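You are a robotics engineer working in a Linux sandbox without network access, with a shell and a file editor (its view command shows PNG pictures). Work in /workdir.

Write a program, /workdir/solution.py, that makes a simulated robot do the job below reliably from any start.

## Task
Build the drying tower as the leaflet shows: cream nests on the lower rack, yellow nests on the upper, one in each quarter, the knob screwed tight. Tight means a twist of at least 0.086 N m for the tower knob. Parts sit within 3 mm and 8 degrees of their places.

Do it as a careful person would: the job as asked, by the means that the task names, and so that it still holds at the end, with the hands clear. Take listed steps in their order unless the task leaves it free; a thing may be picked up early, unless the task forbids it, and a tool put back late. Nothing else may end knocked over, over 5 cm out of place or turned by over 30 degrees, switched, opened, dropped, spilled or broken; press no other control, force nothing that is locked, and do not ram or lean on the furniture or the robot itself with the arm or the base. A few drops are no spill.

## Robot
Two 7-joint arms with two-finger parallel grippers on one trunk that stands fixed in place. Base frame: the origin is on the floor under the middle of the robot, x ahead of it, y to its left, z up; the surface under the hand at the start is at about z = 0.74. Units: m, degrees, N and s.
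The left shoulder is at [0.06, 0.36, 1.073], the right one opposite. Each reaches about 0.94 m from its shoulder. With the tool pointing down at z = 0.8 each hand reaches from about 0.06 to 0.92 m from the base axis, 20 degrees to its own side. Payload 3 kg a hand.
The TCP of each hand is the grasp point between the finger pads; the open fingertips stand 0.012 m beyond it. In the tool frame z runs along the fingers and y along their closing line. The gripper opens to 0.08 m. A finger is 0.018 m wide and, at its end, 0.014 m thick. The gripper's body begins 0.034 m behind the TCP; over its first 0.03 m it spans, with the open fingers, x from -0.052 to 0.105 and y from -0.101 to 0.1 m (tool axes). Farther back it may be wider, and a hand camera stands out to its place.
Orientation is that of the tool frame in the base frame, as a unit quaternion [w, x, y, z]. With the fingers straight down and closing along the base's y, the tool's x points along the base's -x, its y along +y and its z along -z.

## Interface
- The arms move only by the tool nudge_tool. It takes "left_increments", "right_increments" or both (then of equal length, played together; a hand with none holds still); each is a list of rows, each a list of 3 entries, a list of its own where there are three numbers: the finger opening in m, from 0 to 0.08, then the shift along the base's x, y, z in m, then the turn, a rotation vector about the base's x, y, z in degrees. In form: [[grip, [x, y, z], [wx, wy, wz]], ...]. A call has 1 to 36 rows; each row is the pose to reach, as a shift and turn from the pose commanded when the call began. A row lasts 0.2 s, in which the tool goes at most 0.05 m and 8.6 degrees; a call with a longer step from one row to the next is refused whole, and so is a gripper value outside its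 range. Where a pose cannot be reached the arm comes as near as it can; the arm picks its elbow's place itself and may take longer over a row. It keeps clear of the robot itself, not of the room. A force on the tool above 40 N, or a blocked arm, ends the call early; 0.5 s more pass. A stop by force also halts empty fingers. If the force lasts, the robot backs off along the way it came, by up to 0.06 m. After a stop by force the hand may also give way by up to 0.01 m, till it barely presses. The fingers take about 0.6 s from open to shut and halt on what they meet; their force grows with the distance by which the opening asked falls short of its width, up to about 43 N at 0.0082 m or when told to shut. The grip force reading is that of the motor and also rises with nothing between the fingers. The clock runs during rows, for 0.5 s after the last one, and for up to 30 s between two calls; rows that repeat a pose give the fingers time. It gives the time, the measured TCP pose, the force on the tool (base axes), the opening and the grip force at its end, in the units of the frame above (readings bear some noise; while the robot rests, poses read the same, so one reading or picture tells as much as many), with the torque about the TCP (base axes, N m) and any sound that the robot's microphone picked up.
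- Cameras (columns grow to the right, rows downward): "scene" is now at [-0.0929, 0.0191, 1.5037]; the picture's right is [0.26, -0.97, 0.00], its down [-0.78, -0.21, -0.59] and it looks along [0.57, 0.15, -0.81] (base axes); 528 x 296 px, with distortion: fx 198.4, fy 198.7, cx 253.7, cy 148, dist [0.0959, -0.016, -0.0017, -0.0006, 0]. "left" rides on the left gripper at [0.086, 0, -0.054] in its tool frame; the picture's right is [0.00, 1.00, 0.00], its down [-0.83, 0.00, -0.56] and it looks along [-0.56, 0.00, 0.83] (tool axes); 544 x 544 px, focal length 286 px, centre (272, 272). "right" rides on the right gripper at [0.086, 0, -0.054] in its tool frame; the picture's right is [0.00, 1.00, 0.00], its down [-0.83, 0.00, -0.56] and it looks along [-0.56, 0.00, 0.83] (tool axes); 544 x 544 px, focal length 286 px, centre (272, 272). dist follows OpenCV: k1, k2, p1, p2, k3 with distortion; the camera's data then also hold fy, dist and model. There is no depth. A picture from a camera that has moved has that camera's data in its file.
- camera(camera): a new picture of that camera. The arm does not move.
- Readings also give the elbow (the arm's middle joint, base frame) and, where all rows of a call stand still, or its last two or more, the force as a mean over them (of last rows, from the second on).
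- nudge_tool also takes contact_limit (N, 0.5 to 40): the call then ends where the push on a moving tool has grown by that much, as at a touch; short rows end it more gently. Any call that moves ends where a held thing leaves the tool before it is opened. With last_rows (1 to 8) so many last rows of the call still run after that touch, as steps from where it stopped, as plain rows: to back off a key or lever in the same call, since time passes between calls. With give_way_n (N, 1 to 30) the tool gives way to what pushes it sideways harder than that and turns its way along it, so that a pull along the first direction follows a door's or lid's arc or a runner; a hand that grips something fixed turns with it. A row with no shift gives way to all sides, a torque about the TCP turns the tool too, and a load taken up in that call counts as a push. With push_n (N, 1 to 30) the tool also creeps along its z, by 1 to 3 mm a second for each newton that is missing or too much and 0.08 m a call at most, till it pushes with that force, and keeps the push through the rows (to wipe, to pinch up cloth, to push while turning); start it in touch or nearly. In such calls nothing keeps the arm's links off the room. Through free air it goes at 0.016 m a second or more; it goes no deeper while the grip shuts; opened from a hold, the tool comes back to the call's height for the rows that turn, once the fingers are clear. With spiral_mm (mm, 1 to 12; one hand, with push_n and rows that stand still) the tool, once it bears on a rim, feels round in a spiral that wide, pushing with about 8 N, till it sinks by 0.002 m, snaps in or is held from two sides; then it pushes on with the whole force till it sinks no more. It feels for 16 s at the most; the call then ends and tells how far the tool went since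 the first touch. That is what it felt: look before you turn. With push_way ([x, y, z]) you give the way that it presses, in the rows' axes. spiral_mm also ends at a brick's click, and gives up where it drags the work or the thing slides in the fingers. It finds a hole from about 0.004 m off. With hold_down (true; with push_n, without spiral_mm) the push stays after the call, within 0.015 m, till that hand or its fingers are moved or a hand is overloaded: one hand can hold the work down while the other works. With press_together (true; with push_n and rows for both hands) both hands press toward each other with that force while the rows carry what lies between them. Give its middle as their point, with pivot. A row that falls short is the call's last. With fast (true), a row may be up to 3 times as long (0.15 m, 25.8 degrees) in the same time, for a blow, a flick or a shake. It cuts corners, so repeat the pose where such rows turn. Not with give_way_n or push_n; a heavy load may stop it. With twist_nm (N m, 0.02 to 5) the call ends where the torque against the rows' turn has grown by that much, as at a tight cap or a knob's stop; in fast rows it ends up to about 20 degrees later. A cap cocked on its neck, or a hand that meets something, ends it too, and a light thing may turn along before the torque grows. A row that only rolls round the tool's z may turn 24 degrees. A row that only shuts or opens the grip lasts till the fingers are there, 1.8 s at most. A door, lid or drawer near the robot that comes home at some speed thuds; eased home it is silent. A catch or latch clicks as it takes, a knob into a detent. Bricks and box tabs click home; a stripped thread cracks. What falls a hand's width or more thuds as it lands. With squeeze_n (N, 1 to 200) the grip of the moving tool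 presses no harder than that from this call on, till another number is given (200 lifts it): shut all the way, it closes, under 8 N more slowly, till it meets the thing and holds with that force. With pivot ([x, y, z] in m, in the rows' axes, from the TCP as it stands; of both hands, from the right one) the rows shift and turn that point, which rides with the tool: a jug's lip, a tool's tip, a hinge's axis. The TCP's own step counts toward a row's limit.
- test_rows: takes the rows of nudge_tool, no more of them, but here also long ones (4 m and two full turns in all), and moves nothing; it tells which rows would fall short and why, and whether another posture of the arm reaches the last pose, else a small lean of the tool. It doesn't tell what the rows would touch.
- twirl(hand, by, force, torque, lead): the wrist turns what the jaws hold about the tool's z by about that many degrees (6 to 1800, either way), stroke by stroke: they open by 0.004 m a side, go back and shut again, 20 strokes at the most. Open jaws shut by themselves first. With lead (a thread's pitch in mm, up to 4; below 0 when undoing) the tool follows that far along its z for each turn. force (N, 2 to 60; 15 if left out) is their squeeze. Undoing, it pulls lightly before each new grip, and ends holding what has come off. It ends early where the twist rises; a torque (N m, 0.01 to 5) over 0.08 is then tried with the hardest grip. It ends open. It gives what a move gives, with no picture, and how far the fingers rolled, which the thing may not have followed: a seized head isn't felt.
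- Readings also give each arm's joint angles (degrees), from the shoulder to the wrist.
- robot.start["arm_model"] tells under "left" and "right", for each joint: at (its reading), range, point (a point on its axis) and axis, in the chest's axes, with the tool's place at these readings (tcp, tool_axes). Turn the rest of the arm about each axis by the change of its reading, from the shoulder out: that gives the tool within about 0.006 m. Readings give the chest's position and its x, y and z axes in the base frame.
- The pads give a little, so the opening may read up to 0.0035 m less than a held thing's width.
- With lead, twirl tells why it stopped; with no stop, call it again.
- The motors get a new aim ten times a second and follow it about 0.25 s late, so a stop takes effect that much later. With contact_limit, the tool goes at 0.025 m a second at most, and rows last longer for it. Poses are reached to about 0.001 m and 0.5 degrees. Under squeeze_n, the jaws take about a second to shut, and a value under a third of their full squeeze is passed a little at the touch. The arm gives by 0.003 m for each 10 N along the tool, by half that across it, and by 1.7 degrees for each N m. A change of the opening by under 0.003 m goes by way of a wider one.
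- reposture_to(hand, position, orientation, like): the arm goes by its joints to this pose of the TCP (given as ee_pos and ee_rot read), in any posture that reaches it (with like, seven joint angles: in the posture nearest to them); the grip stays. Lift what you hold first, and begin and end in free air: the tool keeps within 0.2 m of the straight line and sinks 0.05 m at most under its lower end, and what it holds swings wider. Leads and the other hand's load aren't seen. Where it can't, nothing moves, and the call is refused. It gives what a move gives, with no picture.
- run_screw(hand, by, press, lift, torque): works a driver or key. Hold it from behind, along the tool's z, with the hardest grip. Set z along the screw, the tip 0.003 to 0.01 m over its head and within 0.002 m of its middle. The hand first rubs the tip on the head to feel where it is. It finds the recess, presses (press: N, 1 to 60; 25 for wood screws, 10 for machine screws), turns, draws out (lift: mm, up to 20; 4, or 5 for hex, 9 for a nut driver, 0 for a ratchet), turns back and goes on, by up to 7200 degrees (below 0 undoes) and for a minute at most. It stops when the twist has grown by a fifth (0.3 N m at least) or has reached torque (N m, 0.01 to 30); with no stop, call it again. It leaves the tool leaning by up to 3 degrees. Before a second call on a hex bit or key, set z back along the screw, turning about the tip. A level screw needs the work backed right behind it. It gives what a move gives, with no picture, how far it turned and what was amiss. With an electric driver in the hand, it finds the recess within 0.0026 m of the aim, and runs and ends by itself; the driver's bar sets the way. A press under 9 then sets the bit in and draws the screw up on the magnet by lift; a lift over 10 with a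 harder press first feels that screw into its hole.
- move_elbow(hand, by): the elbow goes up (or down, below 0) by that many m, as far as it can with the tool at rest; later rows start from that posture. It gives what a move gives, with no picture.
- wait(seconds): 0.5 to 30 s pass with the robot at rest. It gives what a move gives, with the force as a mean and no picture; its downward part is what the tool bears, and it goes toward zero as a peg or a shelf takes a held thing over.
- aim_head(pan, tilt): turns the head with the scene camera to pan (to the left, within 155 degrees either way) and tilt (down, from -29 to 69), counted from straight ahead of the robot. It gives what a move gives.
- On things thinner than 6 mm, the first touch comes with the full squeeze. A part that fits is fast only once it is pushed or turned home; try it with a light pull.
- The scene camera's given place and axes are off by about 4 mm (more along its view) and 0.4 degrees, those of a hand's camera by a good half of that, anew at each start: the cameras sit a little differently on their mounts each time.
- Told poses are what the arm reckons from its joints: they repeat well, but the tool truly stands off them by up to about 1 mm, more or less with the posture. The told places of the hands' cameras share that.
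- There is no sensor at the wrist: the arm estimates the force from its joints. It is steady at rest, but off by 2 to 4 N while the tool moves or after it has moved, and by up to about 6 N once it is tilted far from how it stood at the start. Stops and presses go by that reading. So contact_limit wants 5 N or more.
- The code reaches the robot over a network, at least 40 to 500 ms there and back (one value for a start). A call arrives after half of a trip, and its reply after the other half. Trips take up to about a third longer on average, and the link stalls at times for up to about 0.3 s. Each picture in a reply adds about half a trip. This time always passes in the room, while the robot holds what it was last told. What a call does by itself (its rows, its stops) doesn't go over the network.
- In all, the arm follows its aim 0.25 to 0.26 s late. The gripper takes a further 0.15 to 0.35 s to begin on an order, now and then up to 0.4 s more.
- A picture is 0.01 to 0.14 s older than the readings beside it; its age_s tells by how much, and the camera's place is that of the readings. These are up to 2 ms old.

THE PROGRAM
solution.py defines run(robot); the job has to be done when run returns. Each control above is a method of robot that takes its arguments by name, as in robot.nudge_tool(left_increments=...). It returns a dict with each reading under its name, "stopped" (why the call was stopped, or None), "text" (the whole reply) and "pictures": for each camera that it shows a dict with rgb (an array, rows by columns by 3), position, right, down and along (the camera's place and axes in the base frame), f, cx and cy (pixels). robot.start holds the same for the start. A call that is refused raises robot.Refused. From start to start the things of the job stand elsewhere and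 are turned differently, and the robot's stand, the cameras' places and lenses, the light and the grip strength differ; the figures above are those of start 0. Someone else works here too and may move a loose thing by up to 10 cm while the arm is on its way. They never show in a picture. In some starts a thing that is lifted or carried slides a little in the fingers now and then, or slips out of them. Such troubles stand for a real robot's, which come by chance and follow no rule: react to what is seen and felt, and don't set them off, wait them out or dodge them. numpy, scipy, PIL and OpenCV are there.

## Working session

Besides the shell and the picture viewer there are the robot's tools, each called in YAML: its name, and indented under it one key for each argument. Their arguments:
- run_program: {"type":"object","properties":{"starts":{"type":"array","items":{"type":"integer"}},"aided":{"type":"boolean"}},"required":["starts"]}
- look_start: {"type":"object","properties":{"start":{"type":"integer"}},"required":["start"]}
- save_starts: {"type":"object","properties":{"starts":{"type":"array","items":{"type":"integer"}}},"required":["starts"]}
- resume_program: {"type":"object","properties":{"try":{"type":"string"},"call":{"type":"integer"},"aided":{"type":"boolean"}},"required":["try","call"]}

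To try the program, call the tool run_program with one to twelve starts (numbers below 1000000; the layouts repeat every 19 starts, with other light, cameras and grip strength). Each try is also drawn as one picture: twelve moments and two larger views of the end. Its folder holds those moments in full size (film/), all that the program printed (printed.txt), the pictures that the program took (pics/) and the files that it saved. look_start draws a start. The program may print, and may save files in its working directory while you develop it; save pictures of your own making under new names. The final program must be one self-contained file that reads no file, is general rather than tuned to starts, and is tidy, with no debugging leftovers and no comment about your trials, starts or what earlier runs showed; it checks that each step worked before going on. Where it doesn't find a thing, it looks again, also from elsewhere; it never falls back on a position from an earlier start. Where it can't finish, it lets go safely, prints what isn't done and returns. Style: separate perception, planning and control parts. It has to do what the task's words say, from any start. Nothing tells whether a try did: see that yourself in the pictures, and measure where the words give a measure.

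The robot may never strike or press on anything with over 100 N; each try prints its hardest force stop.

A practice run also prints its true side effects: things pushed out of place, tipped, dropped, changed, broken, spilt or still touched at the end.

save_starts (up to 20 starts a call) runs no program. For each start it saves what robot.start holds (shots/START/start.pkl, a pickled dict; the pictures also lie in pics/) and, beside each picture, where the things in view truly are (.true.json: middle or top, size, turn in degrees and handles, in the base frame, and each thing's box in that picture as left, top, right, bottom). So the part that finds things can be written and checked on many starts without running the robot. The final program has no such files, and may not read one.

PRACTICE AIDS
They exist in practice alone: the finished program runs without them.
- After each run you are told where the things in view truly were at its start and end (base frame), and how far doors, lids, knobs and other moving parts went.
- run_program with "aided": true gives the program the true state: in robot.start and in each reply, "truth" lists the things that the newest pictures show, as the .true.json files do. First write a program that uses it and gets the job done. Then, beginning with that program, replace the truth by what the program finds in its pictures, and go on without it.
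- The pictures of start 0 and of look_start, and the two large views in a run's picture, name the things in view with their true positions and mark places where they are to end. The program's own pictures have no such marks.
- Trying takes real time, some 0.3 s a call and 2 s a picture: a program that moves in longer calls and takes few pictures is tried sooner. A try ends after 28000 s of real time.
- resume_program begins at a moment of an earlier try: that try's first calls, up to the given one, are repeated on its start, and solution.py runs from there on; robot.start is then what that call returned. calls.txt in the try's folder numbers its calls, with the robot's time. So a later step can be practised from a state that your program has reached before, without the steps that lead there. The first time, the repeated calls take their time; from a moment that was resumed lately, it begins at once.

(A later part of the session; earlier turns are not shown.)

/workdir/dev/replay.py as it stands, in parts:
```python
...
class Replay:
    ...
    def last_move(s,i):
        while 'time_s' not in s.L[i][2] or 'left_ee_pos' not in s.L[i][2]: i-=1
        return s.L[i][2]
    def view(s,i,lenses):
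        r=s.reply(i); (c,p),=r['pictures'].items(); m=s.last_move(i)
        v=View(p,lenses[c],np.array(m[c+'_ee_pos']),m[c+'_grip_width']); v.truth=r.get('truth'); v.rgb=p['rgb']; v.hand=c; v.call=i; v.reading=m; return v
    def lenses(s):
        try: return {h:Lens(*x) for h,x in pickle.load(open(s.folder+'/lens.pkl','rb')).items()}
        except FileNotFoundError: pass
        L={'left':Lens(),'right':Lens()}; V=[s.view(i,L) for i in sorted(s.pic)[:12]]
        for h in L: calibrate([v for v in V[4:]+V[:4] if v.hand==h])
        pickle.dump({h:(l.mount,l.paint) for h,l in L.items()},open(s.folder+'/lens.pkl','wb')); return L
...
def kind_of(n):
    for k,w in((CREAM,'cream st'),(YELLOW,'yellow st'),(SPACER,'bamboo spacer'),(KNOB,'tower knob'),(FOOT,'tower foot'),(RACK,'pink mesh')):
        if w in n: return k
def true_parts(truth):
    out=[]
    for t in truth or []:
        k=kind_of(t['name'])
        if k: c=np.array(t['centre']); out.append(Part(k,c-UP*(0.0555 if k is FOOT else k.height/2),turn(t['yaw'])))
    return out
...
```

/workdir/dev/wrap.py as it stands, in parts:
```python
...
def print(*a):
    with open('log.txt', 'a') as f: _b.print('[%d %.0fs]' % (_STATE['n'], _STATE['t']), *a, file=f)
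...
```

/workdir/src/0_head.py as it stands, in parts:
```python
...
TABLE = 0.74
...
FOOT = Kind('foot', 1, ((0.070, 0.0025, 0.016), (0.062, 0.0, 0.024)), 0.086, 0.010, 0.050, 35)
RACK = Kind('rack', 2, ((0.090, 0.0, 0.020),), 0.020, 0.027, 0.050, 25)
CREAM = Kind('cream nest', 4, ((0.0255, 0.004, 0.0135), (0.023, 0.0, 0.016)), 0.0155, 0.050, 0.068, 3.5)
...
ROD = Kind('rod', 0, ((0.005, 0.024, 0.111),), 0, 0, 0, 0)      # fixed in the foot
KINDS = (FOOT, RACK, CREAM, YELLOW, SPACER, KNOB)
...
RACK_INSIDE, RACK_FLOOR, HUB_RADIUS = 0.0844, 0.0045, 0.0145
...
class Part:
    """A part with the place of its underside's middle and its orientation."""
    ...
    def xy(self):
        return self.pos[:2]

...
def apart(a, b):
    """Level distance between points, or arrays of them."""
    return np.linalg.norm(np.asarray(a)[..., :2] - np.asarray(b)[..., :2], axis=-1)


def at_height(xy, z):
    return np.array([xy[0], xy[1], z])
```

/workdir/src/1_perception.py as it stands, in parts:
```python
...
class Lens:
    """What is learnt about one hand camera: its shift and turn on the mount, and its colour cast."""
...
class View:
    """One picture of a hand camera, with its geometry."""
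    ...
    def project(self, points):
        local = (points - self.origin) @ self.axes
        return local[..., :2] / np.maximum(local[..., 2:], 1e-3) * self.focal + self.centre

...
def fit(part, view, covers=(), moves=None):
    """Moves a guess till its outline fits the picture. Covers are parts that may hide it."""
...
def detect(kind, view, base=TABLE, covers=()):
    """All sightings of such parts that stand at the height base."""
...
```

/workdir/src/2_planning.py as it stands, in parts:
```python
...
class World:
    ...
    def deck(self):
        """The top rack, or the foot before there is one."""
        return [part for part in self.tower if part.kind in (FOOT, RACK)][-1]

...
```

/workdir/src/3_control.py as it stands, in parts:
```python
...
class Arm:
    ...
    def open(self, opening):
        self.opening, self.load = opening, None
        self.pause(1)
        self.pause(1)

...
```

View /tmp/m.png

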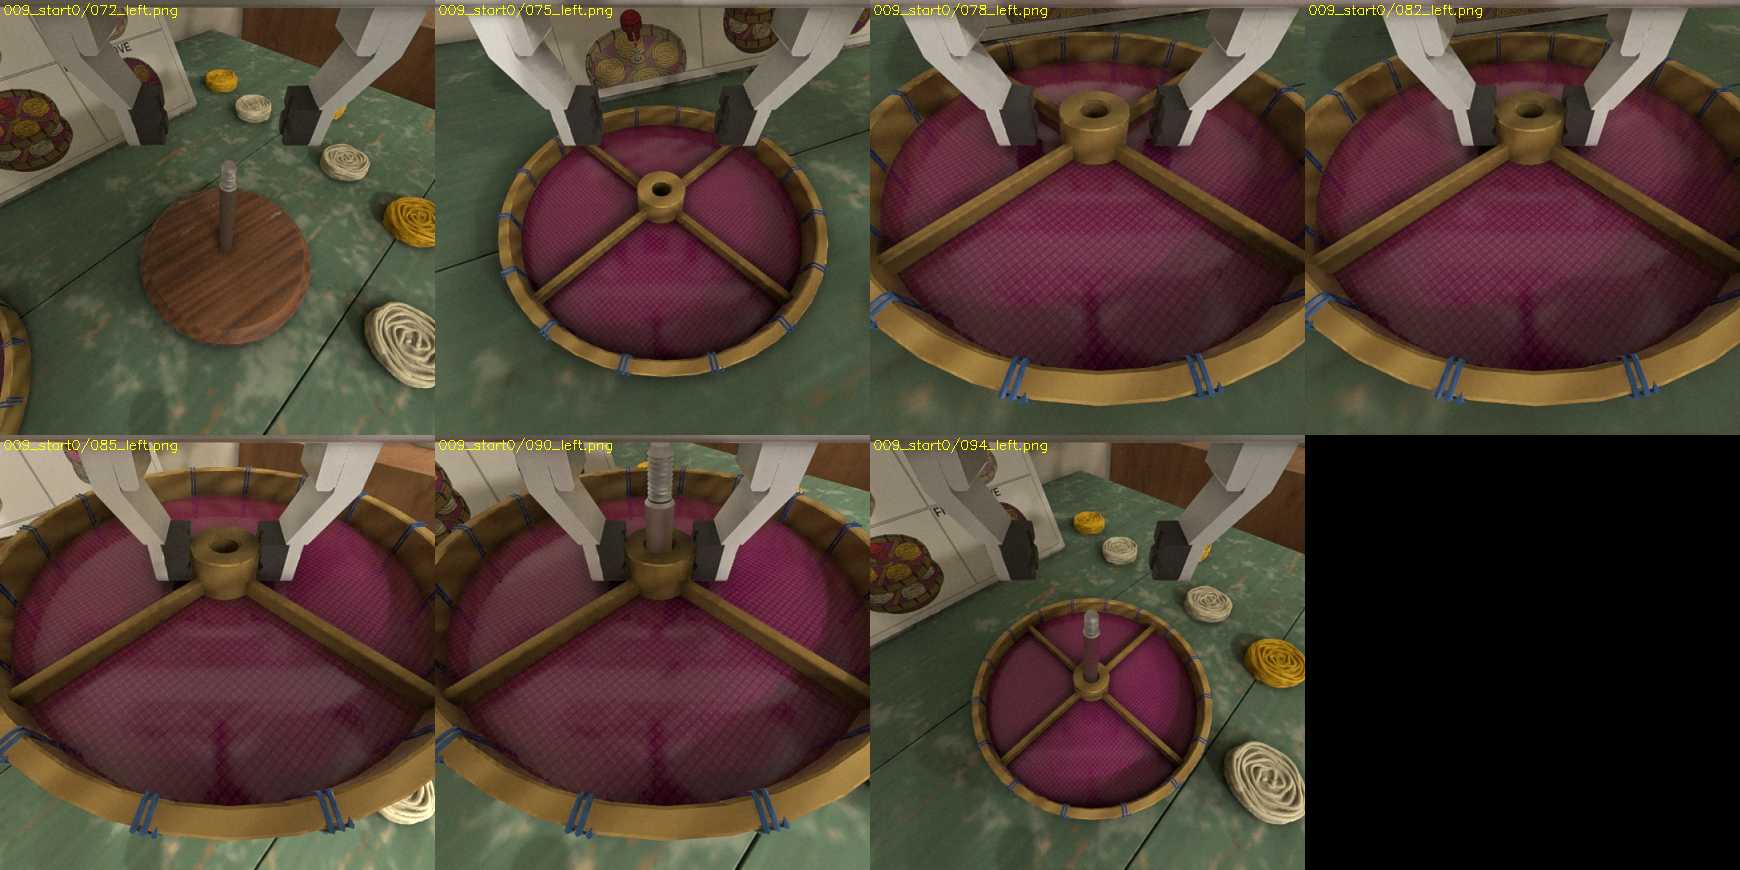

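```bash
cd /workdir && cat > /tmp/t.py <<'EOF'
exec(open('dev/replay.py').read())
import time
for name,calls in (('009_start0',range(204,260)),('009_start5',range(145,200))):
    R=Replay('runs/'+name); L=R.lenses()
    V=[R.view(i,L) for i in R.pic if i in calls and R.last_move(i)[R.L[i][1]['camera']+'_ee_pos'][2]>1.05]
    print(name,len(V))
    T=true_parts(sum((v.truth for v in V),[]))
    foot=[t for t in T if t.kind is FOOT][0]; deck=[t for t in T if t.kind is RACK and t.pos[2]>0.755][0]
    for v in V:
        for base in (TABLE,deck.pos[2]+RACK_FLOOR):
            S=detect(CREAM,v,base,covers=[foot,deck,Part(ROD,foot.pos)] if base==TABLE else [Part(ROD,foot.pos)])
            print(v.call,v.hand[0],base,[f"{s.part.xy.round(3)} m{s.match:.2f} s{s.seen:.2f} t{s.on_table:.2f} e{min(np.linalg.norm(s.part.pos-t.pos) for t in T if t.kind is CREAM)*1000:.0f}" for s in S if base==TABLE or apart(s.part.pos,deck.pos)<0.08])
        print('    deck',[f"{s.part.xy.round(3)} m{s.match:.2f} s{s.seen:.2f}" for s in detect(RACK,v,deck.pos[2])],'table',[f"{s.part.xy.round(3)} m{s.match:.2f} s{s.seen:.2f}" for s in detect(RACK,v)])
EOF
python3 /tmp/t.py
```

```text
009_start0 16
210 l 0.74 ['[0.434 0.043] m0.93 s1.00 t0.94 e5']
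210 l 0.7685 ['[0.536 0.124] m0.95 s1.00 t0.00 e6', '[0.608 0.123] m0.98 s1.00 t0.00 e5', '[0.531 0.047] m0.96 s1.00 t0.03 e6']
    deck [] table ['[0.406 0.35 ] m1.00 s1.00']
212 l 0.74 ['[0.55 0.58] m0.82 s0.69 t1.00 e452']
212 l 0.7685 ['[0.609 0.123] m0.99 s1.00 t0.00 e5', '[0.534 0.125] m0.97 s0.87 t0.00 e5', '[0.531 0.046] m0.98 s0.41 t0.00 e7']
    deck ['[0.571 0.087] m0.94 s0.66'] table []
217 r 0.74 ['[0.438 0.047] m0.95 s1.00 t0.98 e1']
217 r 0.7685 ['[0.535 0.053] m0.87 s1.00 t0.00 e1', '[0.538 0.129] m0.98 s1.00 t0.00 e1', '[0.611 0.127] m0.96 s0.58 t0.00 e1']
    deck [] table []
219 r 0.74 ['[ 0.982 -0.617] m0.75 s0.47 t0.00 e806']
219 r 0.7685 ['[0.534 0.051] m0.99 s0.95 t0.00 e1', '[0.611 0.126] m0.98 s1.00 t0.00 e1', '[0.537 0.128] m0.98 s0.44 t0.00 e2']
    deck ['[0.573 0.09 ] m0.93 s0.68'] table []
224 l 0.74 ['[0.434 0.044] m0.94 s1.00 t0.92 e4']
224 l 0.7685 ['[0.535 0.126] m1.00 s1.00 t0.00 e4', '[0.531 0.049] m1.00 s1.00 t0.03 e5', '[0.609 0.124] m0.99 s1.00 t0.00 e4']
    deck ['[0.407 0.341] m0.80 s0.59', '[0.571 0.088] m0.93 s1.00'] table ['[0.405 0.352] m1.00 s0.61']
226 l 0.74 ['[0.432 0.039] m0.82 s0.86 t0.90 e10']
226 l 0.7685 ['[0.534 0.121] m0.89 s1.00 t0.00 e9', '[0.608 0.119] m0.92 s1.00 t0.00 e8', '[0.529 0.042] m0.88 s1.00 t0.02 e11']
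    deck ['[0.413 0.356] m0.78 s1.00'] table ['[0.405 0.349] m0.97 s1.00']
228 l 0.74 ['[0.429 0.042] m0.80 s1.00 t0.89 e10', '[0.548 0.579] m0.83 s0.82 t0.91 e451']
228 l 0.7685 ['[0.606 0.122] m0.97 s1.00 t0.00 e7', '[0.531 0.125] m0.96 s1.00 t0.00 e8', '[0.527 0.046] m0.88 s0.75 t0.04 e9']
    deck ['[0.42  0.349] m0.85 s1.00', '[0.568 0.086] m0.92 s1.00'] table ['[0.402 0.352] m0.93 s1.00']
234 r 0.74 ['[0.438 0.046] m0.98 s1.00 t0.95 e1']
234 r 0.7685 ['[0.534 0.051] m0.98 s1.00 t0.00 e1', '[0.537 0.128] m1.00 s1.00 t0.00 e1', '[0.611 0.127] m0.99 s0.75 t0.00 e1']
    deck ['[0.574 0.091] m0.96 s1.00'] table []
236 r 0.74 ['[0.438 0.047] m0.96 s1.00 t0.98 e1']
236 r 0.7685 ['[0.534 0.053] m0.93 s1.00 t0.00 e1', '[0.537 0.129] m0.97 s1.00 t0.00 e2', '[0.611 0.127] m0.96 s0.98 t0.00 e1']
    deck [] table []
238 r 0.74 ['[0.438 0.046] m0.89 s1.00 t0.97 e1']
238 r 0.7685 ['[0.61  0.127] m0.98 s1.00 t0.00 e1', '[0.533 0.051] m0.94 s1.00 t0.03 e1', '[0.536 0.129] m0.98 s0.63 t0.00 e2']
    deck ['[0.573 0.09 ] m0.94 s1.00'] table []
244 l 0.74 []
244 l 0.7685 ['[0.537 0.122] m0.94 s1.00 t0.00 e7', '[0.611 0.12 ] m0.95 s1.00 t0.00 e7']
    deck ['[0.404 0.354] m0.75 s1.00'] table ['[0.406 0.349] m0.99 s1.00']
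246 l 0.74 ['[0.432 0.046] m0.93 s1.00 t0.88 e5']
246 l 0.7685 ['[0.53 0.05] m1.00 s1.00 t0.03 e5', '[0.534 0.127] m1.00 s1.00 t0.00 e4', '[0.608 0.126] m1.00 s0.97 t0.00 e3']
    deck ['[0.411 0.336] m0.83 s1.00', '[0.57  0.089] m0.97 s1.00'] table ['[0.404 0.354] m0.96 s1.00']
248 l 0.74 []
248 l 0.7685 ['[0.608 0.125] m0.99 s1.00 t0.00 e3']
    deck [] table []
253 r 0.74 ['[0.438 0.047] m0.97 s1.00 t0.96 e1']
253 r 0.7685 ['[0.535 0.053] m0.85 s1.00 t0.00 e1', '[0.611 0.128] m0.86 s0.60 t0.01 e1']
    deck [] table []
255 r 0.74 ['[0.438 0.047] m0.97 s1.00 t0.92 e1']
255 r 0.7685 ['[0.537 0.128] m1.00 s1.00 t0.00 e1', '[0.534 0.051] m1.00 s1.00 t0.03 e1', '[0.611 0.127] m1.00 s1.00 t0.00 e1']
    deck ['[0.574 0.09 ] m0.98 s1.00'] table []
257 r 0.74 []
257 r 0.7685 ['[0.611 0.127] m1.00 s1.00 t0.00 e1']
    deck [] table []
009_start5 16
151 l 0.74 []
151 l 0.7685 ['[0.623 0.076] m0.91 s0.99 t0.00 e1']
    deck ['[0.761 0.338] m0.81 s1.00'] table ['[0.792 0.341] m0.98 s1.00']
153 l 0.74 []
153 l 0.7685 ['[0.622 0.077] m0.98 s1.00 t0.00 e1']
    deck ['[0.66  0.041] m0.95 s0.85'] table ['[0.793 0.341] m0.99 s1.00']
158 r 0.74 ['[ 0.51  -0.286] m0.92 s1.00 t0.99 e2', '[ 0.773 -0.263] m0.96 s1.00 t0.99 e1', '[ 0.718 -0.073] m0.91 s1.00 t0.89 e1']
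158 r 0.7685 ['[0.622 0.078] m0.97 s1.00 t0.00 e1']
    deck ['[0.66  0.042] m0.98 s0.80'] table []
160 r 0.74 ['[ 0.718 -0.074] m0.94 s1.00 t0.90 e0', '[ 0.772 -0.263] m0.97 s1.00 t1.00 e1', '[ 0.511 -0.287] m0.96 s0.47 t0.97 e1']
160 r 0.7685 ['[0.622 0.077] m1.00 s1.00 t0.00 e1']
    deck ['[0.659 0.041] m0.98 s1.00'] table []
165 l 0.74 ['[ 0.719 -0.076] m0.93 s0.65 t0.97 e3', '[ 0.772 -0.264] m0.98 s1.00 t0.99 e0']
165 l 0.7685 ['[0.623 0.076] m0.99 s1.00 t0.00 e1']
    deck ['[0.771 0.331] m0.80 s0.93', '[0.66 0.04] m0.96 s1.00'] table ['[0.793 0.34 ] m0.99 s0.94']
167 l 0.74 ['[ 0.772 -0.263] m0.97 s1.00 t0.99 e1', '[ 0.511 -0.289] m0.77 s1.00 t0.81 e1']
167 l 0.7685 ['[0.623 0.076] m0.93 s1.00 t0.00 e1']
    deck ['[0.777 0.347] m0.74 s1.00', '[0.66  0.041] m0.89 s1.00'] table ['[0.793 0.34 ] m1.00 s1.00']
169 l 0.74 ['[ 0.509 -0.287] m0.90 s0.70 t0.98 e2']
169 l 0.7685 ['[0.621 0.076] m0.96 s1.00 t0.00 e2']
    deck ['[0.659 0.04 ] m0.92 s1.00'] table []
175 r 0.74 ['[ 0.51  -0.287] m0.95 s1.00 t0.99 e2', '[ 0.718 -0.075] m0.91 s0.98 t0.95 e1', '[ 0.772 -0.263] m0.96 s1.00 t0.99 e1']
175 r 0.7685 ['[0.622 0.077] m0.99 s1.00 t0.00 e1']
    deck ['[0.659 0.041] m0.94 s1.00', '[0.771 0.318] m0.88 s0.78'] table ['[0.792 0.341] m0.98 s0.80']
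177 r 0.74 ['[ 0.511 -0.287] m0.96 s1.00 t0.98 e1', '[ 0.772 -0.263] m0.97 s1.00 t0.99 e1', '[ 0.717 -0.074] m0.91 s1.00 t0.89 e1']
177 r 0.7685 ['[0.622 0.078] m0.98 s1.00 t0.00 e2']
    deck ['[0.775 0.302] m0.78 s0.98', '[0.659 0.042] m0.93 s1.00'] table ['[0.791 0.341] m0.83 s0.99']
179 r 0.74 ['[ 0.718 -0.074] m0.95 s1.00 t0.90 e0', '[ 0.51  -0.287] m0.98 s1.00 t0.98 e1']
179 r 0.7685 ['[0.621 0.077] m1.00 s0.94 t0.00 e2']
    deck ['[0.659 0.041] m0.96 s1.00'] table []
185 l 0.74 []
185 l 0.7685 ['[0.624 0.076] m0.86 s0.98 t0.00 e2']
    deck ['[0.766 0.346] m0.78 s1.00', '[0.659 0.041] m0.96 s0.81'] table ['[0.792 0.341] m0.99 s1.00']
187 l 0.74 ['[ 0.719 -0.074] m0.88 s0.83 t0.95 e1']
187 l 0.7685 ['[0.622 0.077] m0.99 s1.00 t0.00 e1']
    deck ['[0.66 0.04] m0.97 s1.00', '[0.775 0.324] m0.80 s0.91'] table ['[0.792 0.34 ] m0.96 s0.92']
189 l 0.74 ['[ 0.719 -0.075] m0.95 s0.81 t0.97 e2']
189 l 0.7685 ['[0.623 0.077] m1.00 s1.00 t0.00 e1']
    deck ['[0.66 0.04] m0.95 s0.99', '[0.783 0.331] m0.73 s1.00'] table ['[0.793 0.341] m0.99 s1.00']
194 r 0.74 ['[ 0.51  -0.287] m0.94 s1.00 t0.99 e1', '[ 0.718 -0.074] m0.95 s1.00 t0.93 e0', '[ 0.772 -0.263] m0.96 s1.00 t0.99 e1']
194 r 0.7685 ['[0.622 0.078] m0.98 s1.00 t0.00 e1']
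    deck ['[0.659 0.041] m0.94 s0.96'] table []
196 r 0.74 ['[ 0.718 -0.075] m0.90 s0.82 t0.97 e1', '[ 0.772 -0.263] m0.96 s1.00 t0.99 e1', '[ 0.511 -0.287] m0.94 s1.00 t0.99 e1']
196 r 0.7685 ['[0.622 0.077] m0.99 s1.00 t0.00 e1']
    deck ['[0.66  0.041] m0.98 s1.00'] table []
198 r 0.74 ['[ 0.718 -0.074] m0.92 s1.00 t0.87 e1', '[ 0.772 -0.264] m0.98 s1.00 t1.00 e1']
198 r 0.7685 ['[0.622 0.077] m1.00 s1.00 t0.00 e1']
    deck ['[0.659 0.041] m0.98 s0.99', '[0.782 0.32 ] m0.85 s0.59'] table ['[0.792 0.34 ] m0.99 s0.62']
```

```bash
cd /workdir && cat > /tmp/t.py <<'EOF'
exec(open('dev/replay.py').read())
import glob,os
def stats(name,V):
    T=[]
    for t in true_parts(sum((v.truth for v in V),[])):
        if all(np.linalg.norm(t.pos-u.pos)>0.005 for u in T): T.append(t)
    out=[];false=[]
    for kind in KINDS:
        S=[s for v in V for s in detect(kind,v) if s.on_table>0.3]
        for t in T:
            if t.kind is kind:
                m=sorted([s.match for s in S if apart(s.part.pos,t.pos)<0.012])[::-1]+[0,0]
                out.append((round(m[0],2),round(m[1],2),kind.name))
        false+=[(kind.name,round(s.match,2),s.part.xy.round(2).tolist()) for s in S if all(apart(s.part.pos,t.pos)>0.012 for t in T if t.kind is kind)]
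    print(name,len(out),sorted(out)[:4],'FALSE',false)
np.set_printoptions(legacy='1.25')
for s in (0,5,10):
    R=Replay(f'runs/009_start{s}'); L=R.lenses(); stats(s,[R.view(i,L) for i in sorted(R.pic)[:12]]); stats(s,[R.view(i,L) for i in sorted(R.pic)[:4]])
cal=pickle.load(open('dev/cal007.pkl','rb'))
def load(f,lenses):
    p=pickle.load(open(f,'rb')); r=p['reading']
    h=min(('left','right'),key=lambda h:np.linalg.norm(np.array(r[h+'_ee_pos'])-p['position']))
    v=View(p,lenses[h],np.array(r[h+'_ee_pos']),r[h+'_grip_width']); v.truth=p.get('truth'); return v
for s in (15,23,27,33):
    L={h:Lens(*x) for h,x in cal[s].items()}
    stats(s,[load(f'runs/007_start{s}/s{h}{k}.pkl',L) for h in 'LR' for k in range(6)])
    stats(s,[load(f'runs/007_start{s}/s{h}{k}.pkl',L) for h in 'LR' for k in range(2)])
EOF
python3 /tmp/t.py
```

```text
0 13 [(0.94, 0.8, 'cream nest'), (0.96, 0.95, 'cream nest'), (0.96, 0.96, 'cream nest'), (0.96, 0.96, 'cream nest')] FALSE [('cream nest', 0.82, [0.55, 0.58]), ('cream nest', 0.96, [0.55, 0.58]), ('cream nest', 0.89, [0.55, 0.58])]
0 13 [(0.94, 0, 'cream nest'), (0.95, 0, 'yellow nest'), (0.96, 0.93, 'cream nest'), (0.96, 0.96, 'cream nest')] FALSE [('cream nest', 0.82, [0.55, 0.58])]
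5 13 [(0.93, 0.9, 'cream nest'), (0.97, 0.97, 'cream nest'), (0.97, 0.97, 'cream nest'), (0.99, 0.97, 'yellow nest')] FALSE []
5 13 [(0.93, 0.86, 'cream nest'), (0.96, 0.83, 'yellow nest'), (0.97, 0.94, 'cream nest'), (0.97, 0.97, 'cream nest')] FALSE []
10 13 [(0.96, 0.96, 'spacer'), (0.98, 0.98, 'cream nest'), (0.98, 0.98, 'cream nest'), (0.99, 0.98, 'rack')] FALSE []
10 13 [(0.95, 0, 'spacer'), (0.97, 0.88, 'yellow nest'), (0.98, 0.96, 'cream nest'), (0.98, 0.98, 'cream nest')] FALSE []
15 13 [(0.92, 0.92, 'cream nest'), (0.94, 0.93, 'cream nest'), (0.97, 0.93, 'yellow nest'), (0.97, 0.96, 'cream nest')] FALSE [('cream nest', 0.75, [0.63, 0.78])]
15 13 [(0.92, 0.88, 'cream nest'), (0.94, 0.93, 'cream nest'), (0.97, 0.93, 'yellow nest'), (0.97, 0.96, 'cream nest')] FALSE [('cream nest', 0.75, [0.63, 0.78])]
23 13 [(0.98, 0.95, 'cream nest'), (0.98, 0.98, 'knob'), (0.99, 0.97, 'cream nest'), (0.99, 0.97, 'yellow nest')] FALSE []
23 13 [(0.97, 0, 'cream nest'), (0.97, 0.96, 'yellow nest'), (0.97, 0.97, 'yellow nest'), (0.98, 0, 'yellow nest')] FALSE []
27 13 [(0.82, 0.81, 'cream nest'), (0.92, 0.8, 'yellow nest'), (0.94, 0.81, 'cream nest'), (0.96, 0.94, 'cream nest')] FALSE []
27 13 [(0.81, 0.73, 'cream nest'), (0.81, 0.79, 'cream nest'), (0.92, 0.8, 'yellow nest'), (0.93, 0.9, 'cream nest')] FALSE []
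33 13 [(0.97, 0.95, 'yellow nest'), (0.99, 0.97, 'yellow nest'), (0.99, 0.98, 'cream nest'), (0.99, 0.98, 'cream nest')] FALSE []
33 13 [(0.97, 0.95, 'yellow nest'), (0.97, 0.96, 'yellow nest'), (0.98, 0.98, 'cream nest'), (0.99, 0.97, 'yellow nest')] FALSE []
```

```bash
cd /workdir && cat > /tmp/t.py <<'EOF'
exec(open('dev/replay.py').read())
np.set_printoptions(legacy='1.25')
rows=[]
def crops(V,pos):
    row=[]
    for v in V:
        p=v.project(pos).round().astype(int); 
        if 20<p[0]<524 and 20<p[1]<524 and v.clear[p[1],p[0]]:
            h=int(0.045*v.focal/np.linalg.norm(pos-v.origin)); im=cv2.getRectSubPix(np.ascontiguousarray(v.rgb[...,::-1]),(2*h,2*h),tuple(map(float,p)))
            im=cv2.resize(im[::-1,::-1],(200,200),interpolation=cv2.INTER_CUBIC); s=fit(Part(CREAM,at_height(pos,TABLE)),v)
            cv2.putText(im,f'{s.match:.2f} d{s.distance:.2f}',(3,14),0,.5,(0,255,255),1); row.append(im)
    rows.append(np.hstack((row+[np.zeros((200,200,3),np.uint8)]*7)[:7]))
for s,P in ((0,[(0.55,0.58,0.755),(0.369,-0.069,0.748),(0.722,0.038,0.748)]),(10,[(0.65,0.63,0.755)])):
    R=Replay(f'runs/009_start{s}'); L=R.lenses(); V=[R.view(i,L) for i in sorted(R.pic)[:12]]
    for p in P: crops(V,np.array(p))
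    print([t for v in V for t in v.truth if 'sleeve' in t['name']][:1])
cal=pickle.load(open('dev/cal007.pkl','rb'))
def load(f,lenses):
    p=pickle.load(open(f,'rb')); r=p['reading']
    h=min(('left','right'),key=lambda h:np.linalg.norm(np.array(r[h+'_ee_pos'])-p['position']))
    v=View(p,lenses[h],np.array(r[h+'_ee_pos']),r[h+'_grip_width']); v.truth=p.get('truth'); v.rgb=p['rgb']; return v
L={h:Lens(*x) for h,x in cal[27].items()}; V=[load(f'runs/007_start27/s{h}{k}.pkl',L) for h in 'LR' for k in range(6)]
T={tuple(t['centre']) for v in V for t in v.truth if 'cream st' in t['name']}
for p in sorted(T)[1:]: crops(V,np.array(p))
cv2.imwrite('/tmp/m.png',np.vstack(rows))
EOF
python3 /tmp/t.py
```

```text
[{'name': 'ribbed sleeve', 'centre': [0.55, 0.58, 0.759], 'size': [0.046, 0.046, 0.038], 'yaw': -90.0, 'tilt': 0, 'foot_top_z': [0.74, 0.778]}]
[{'name': 'ribbed sleeve', 'centre': [0.65, 0.63, 0.759], 'size': [0.046, 0.046, 0.038], 'yaw': -90.0, 'tilt': 0, 'foot_top_z': [0.74, 0.778]}]
```

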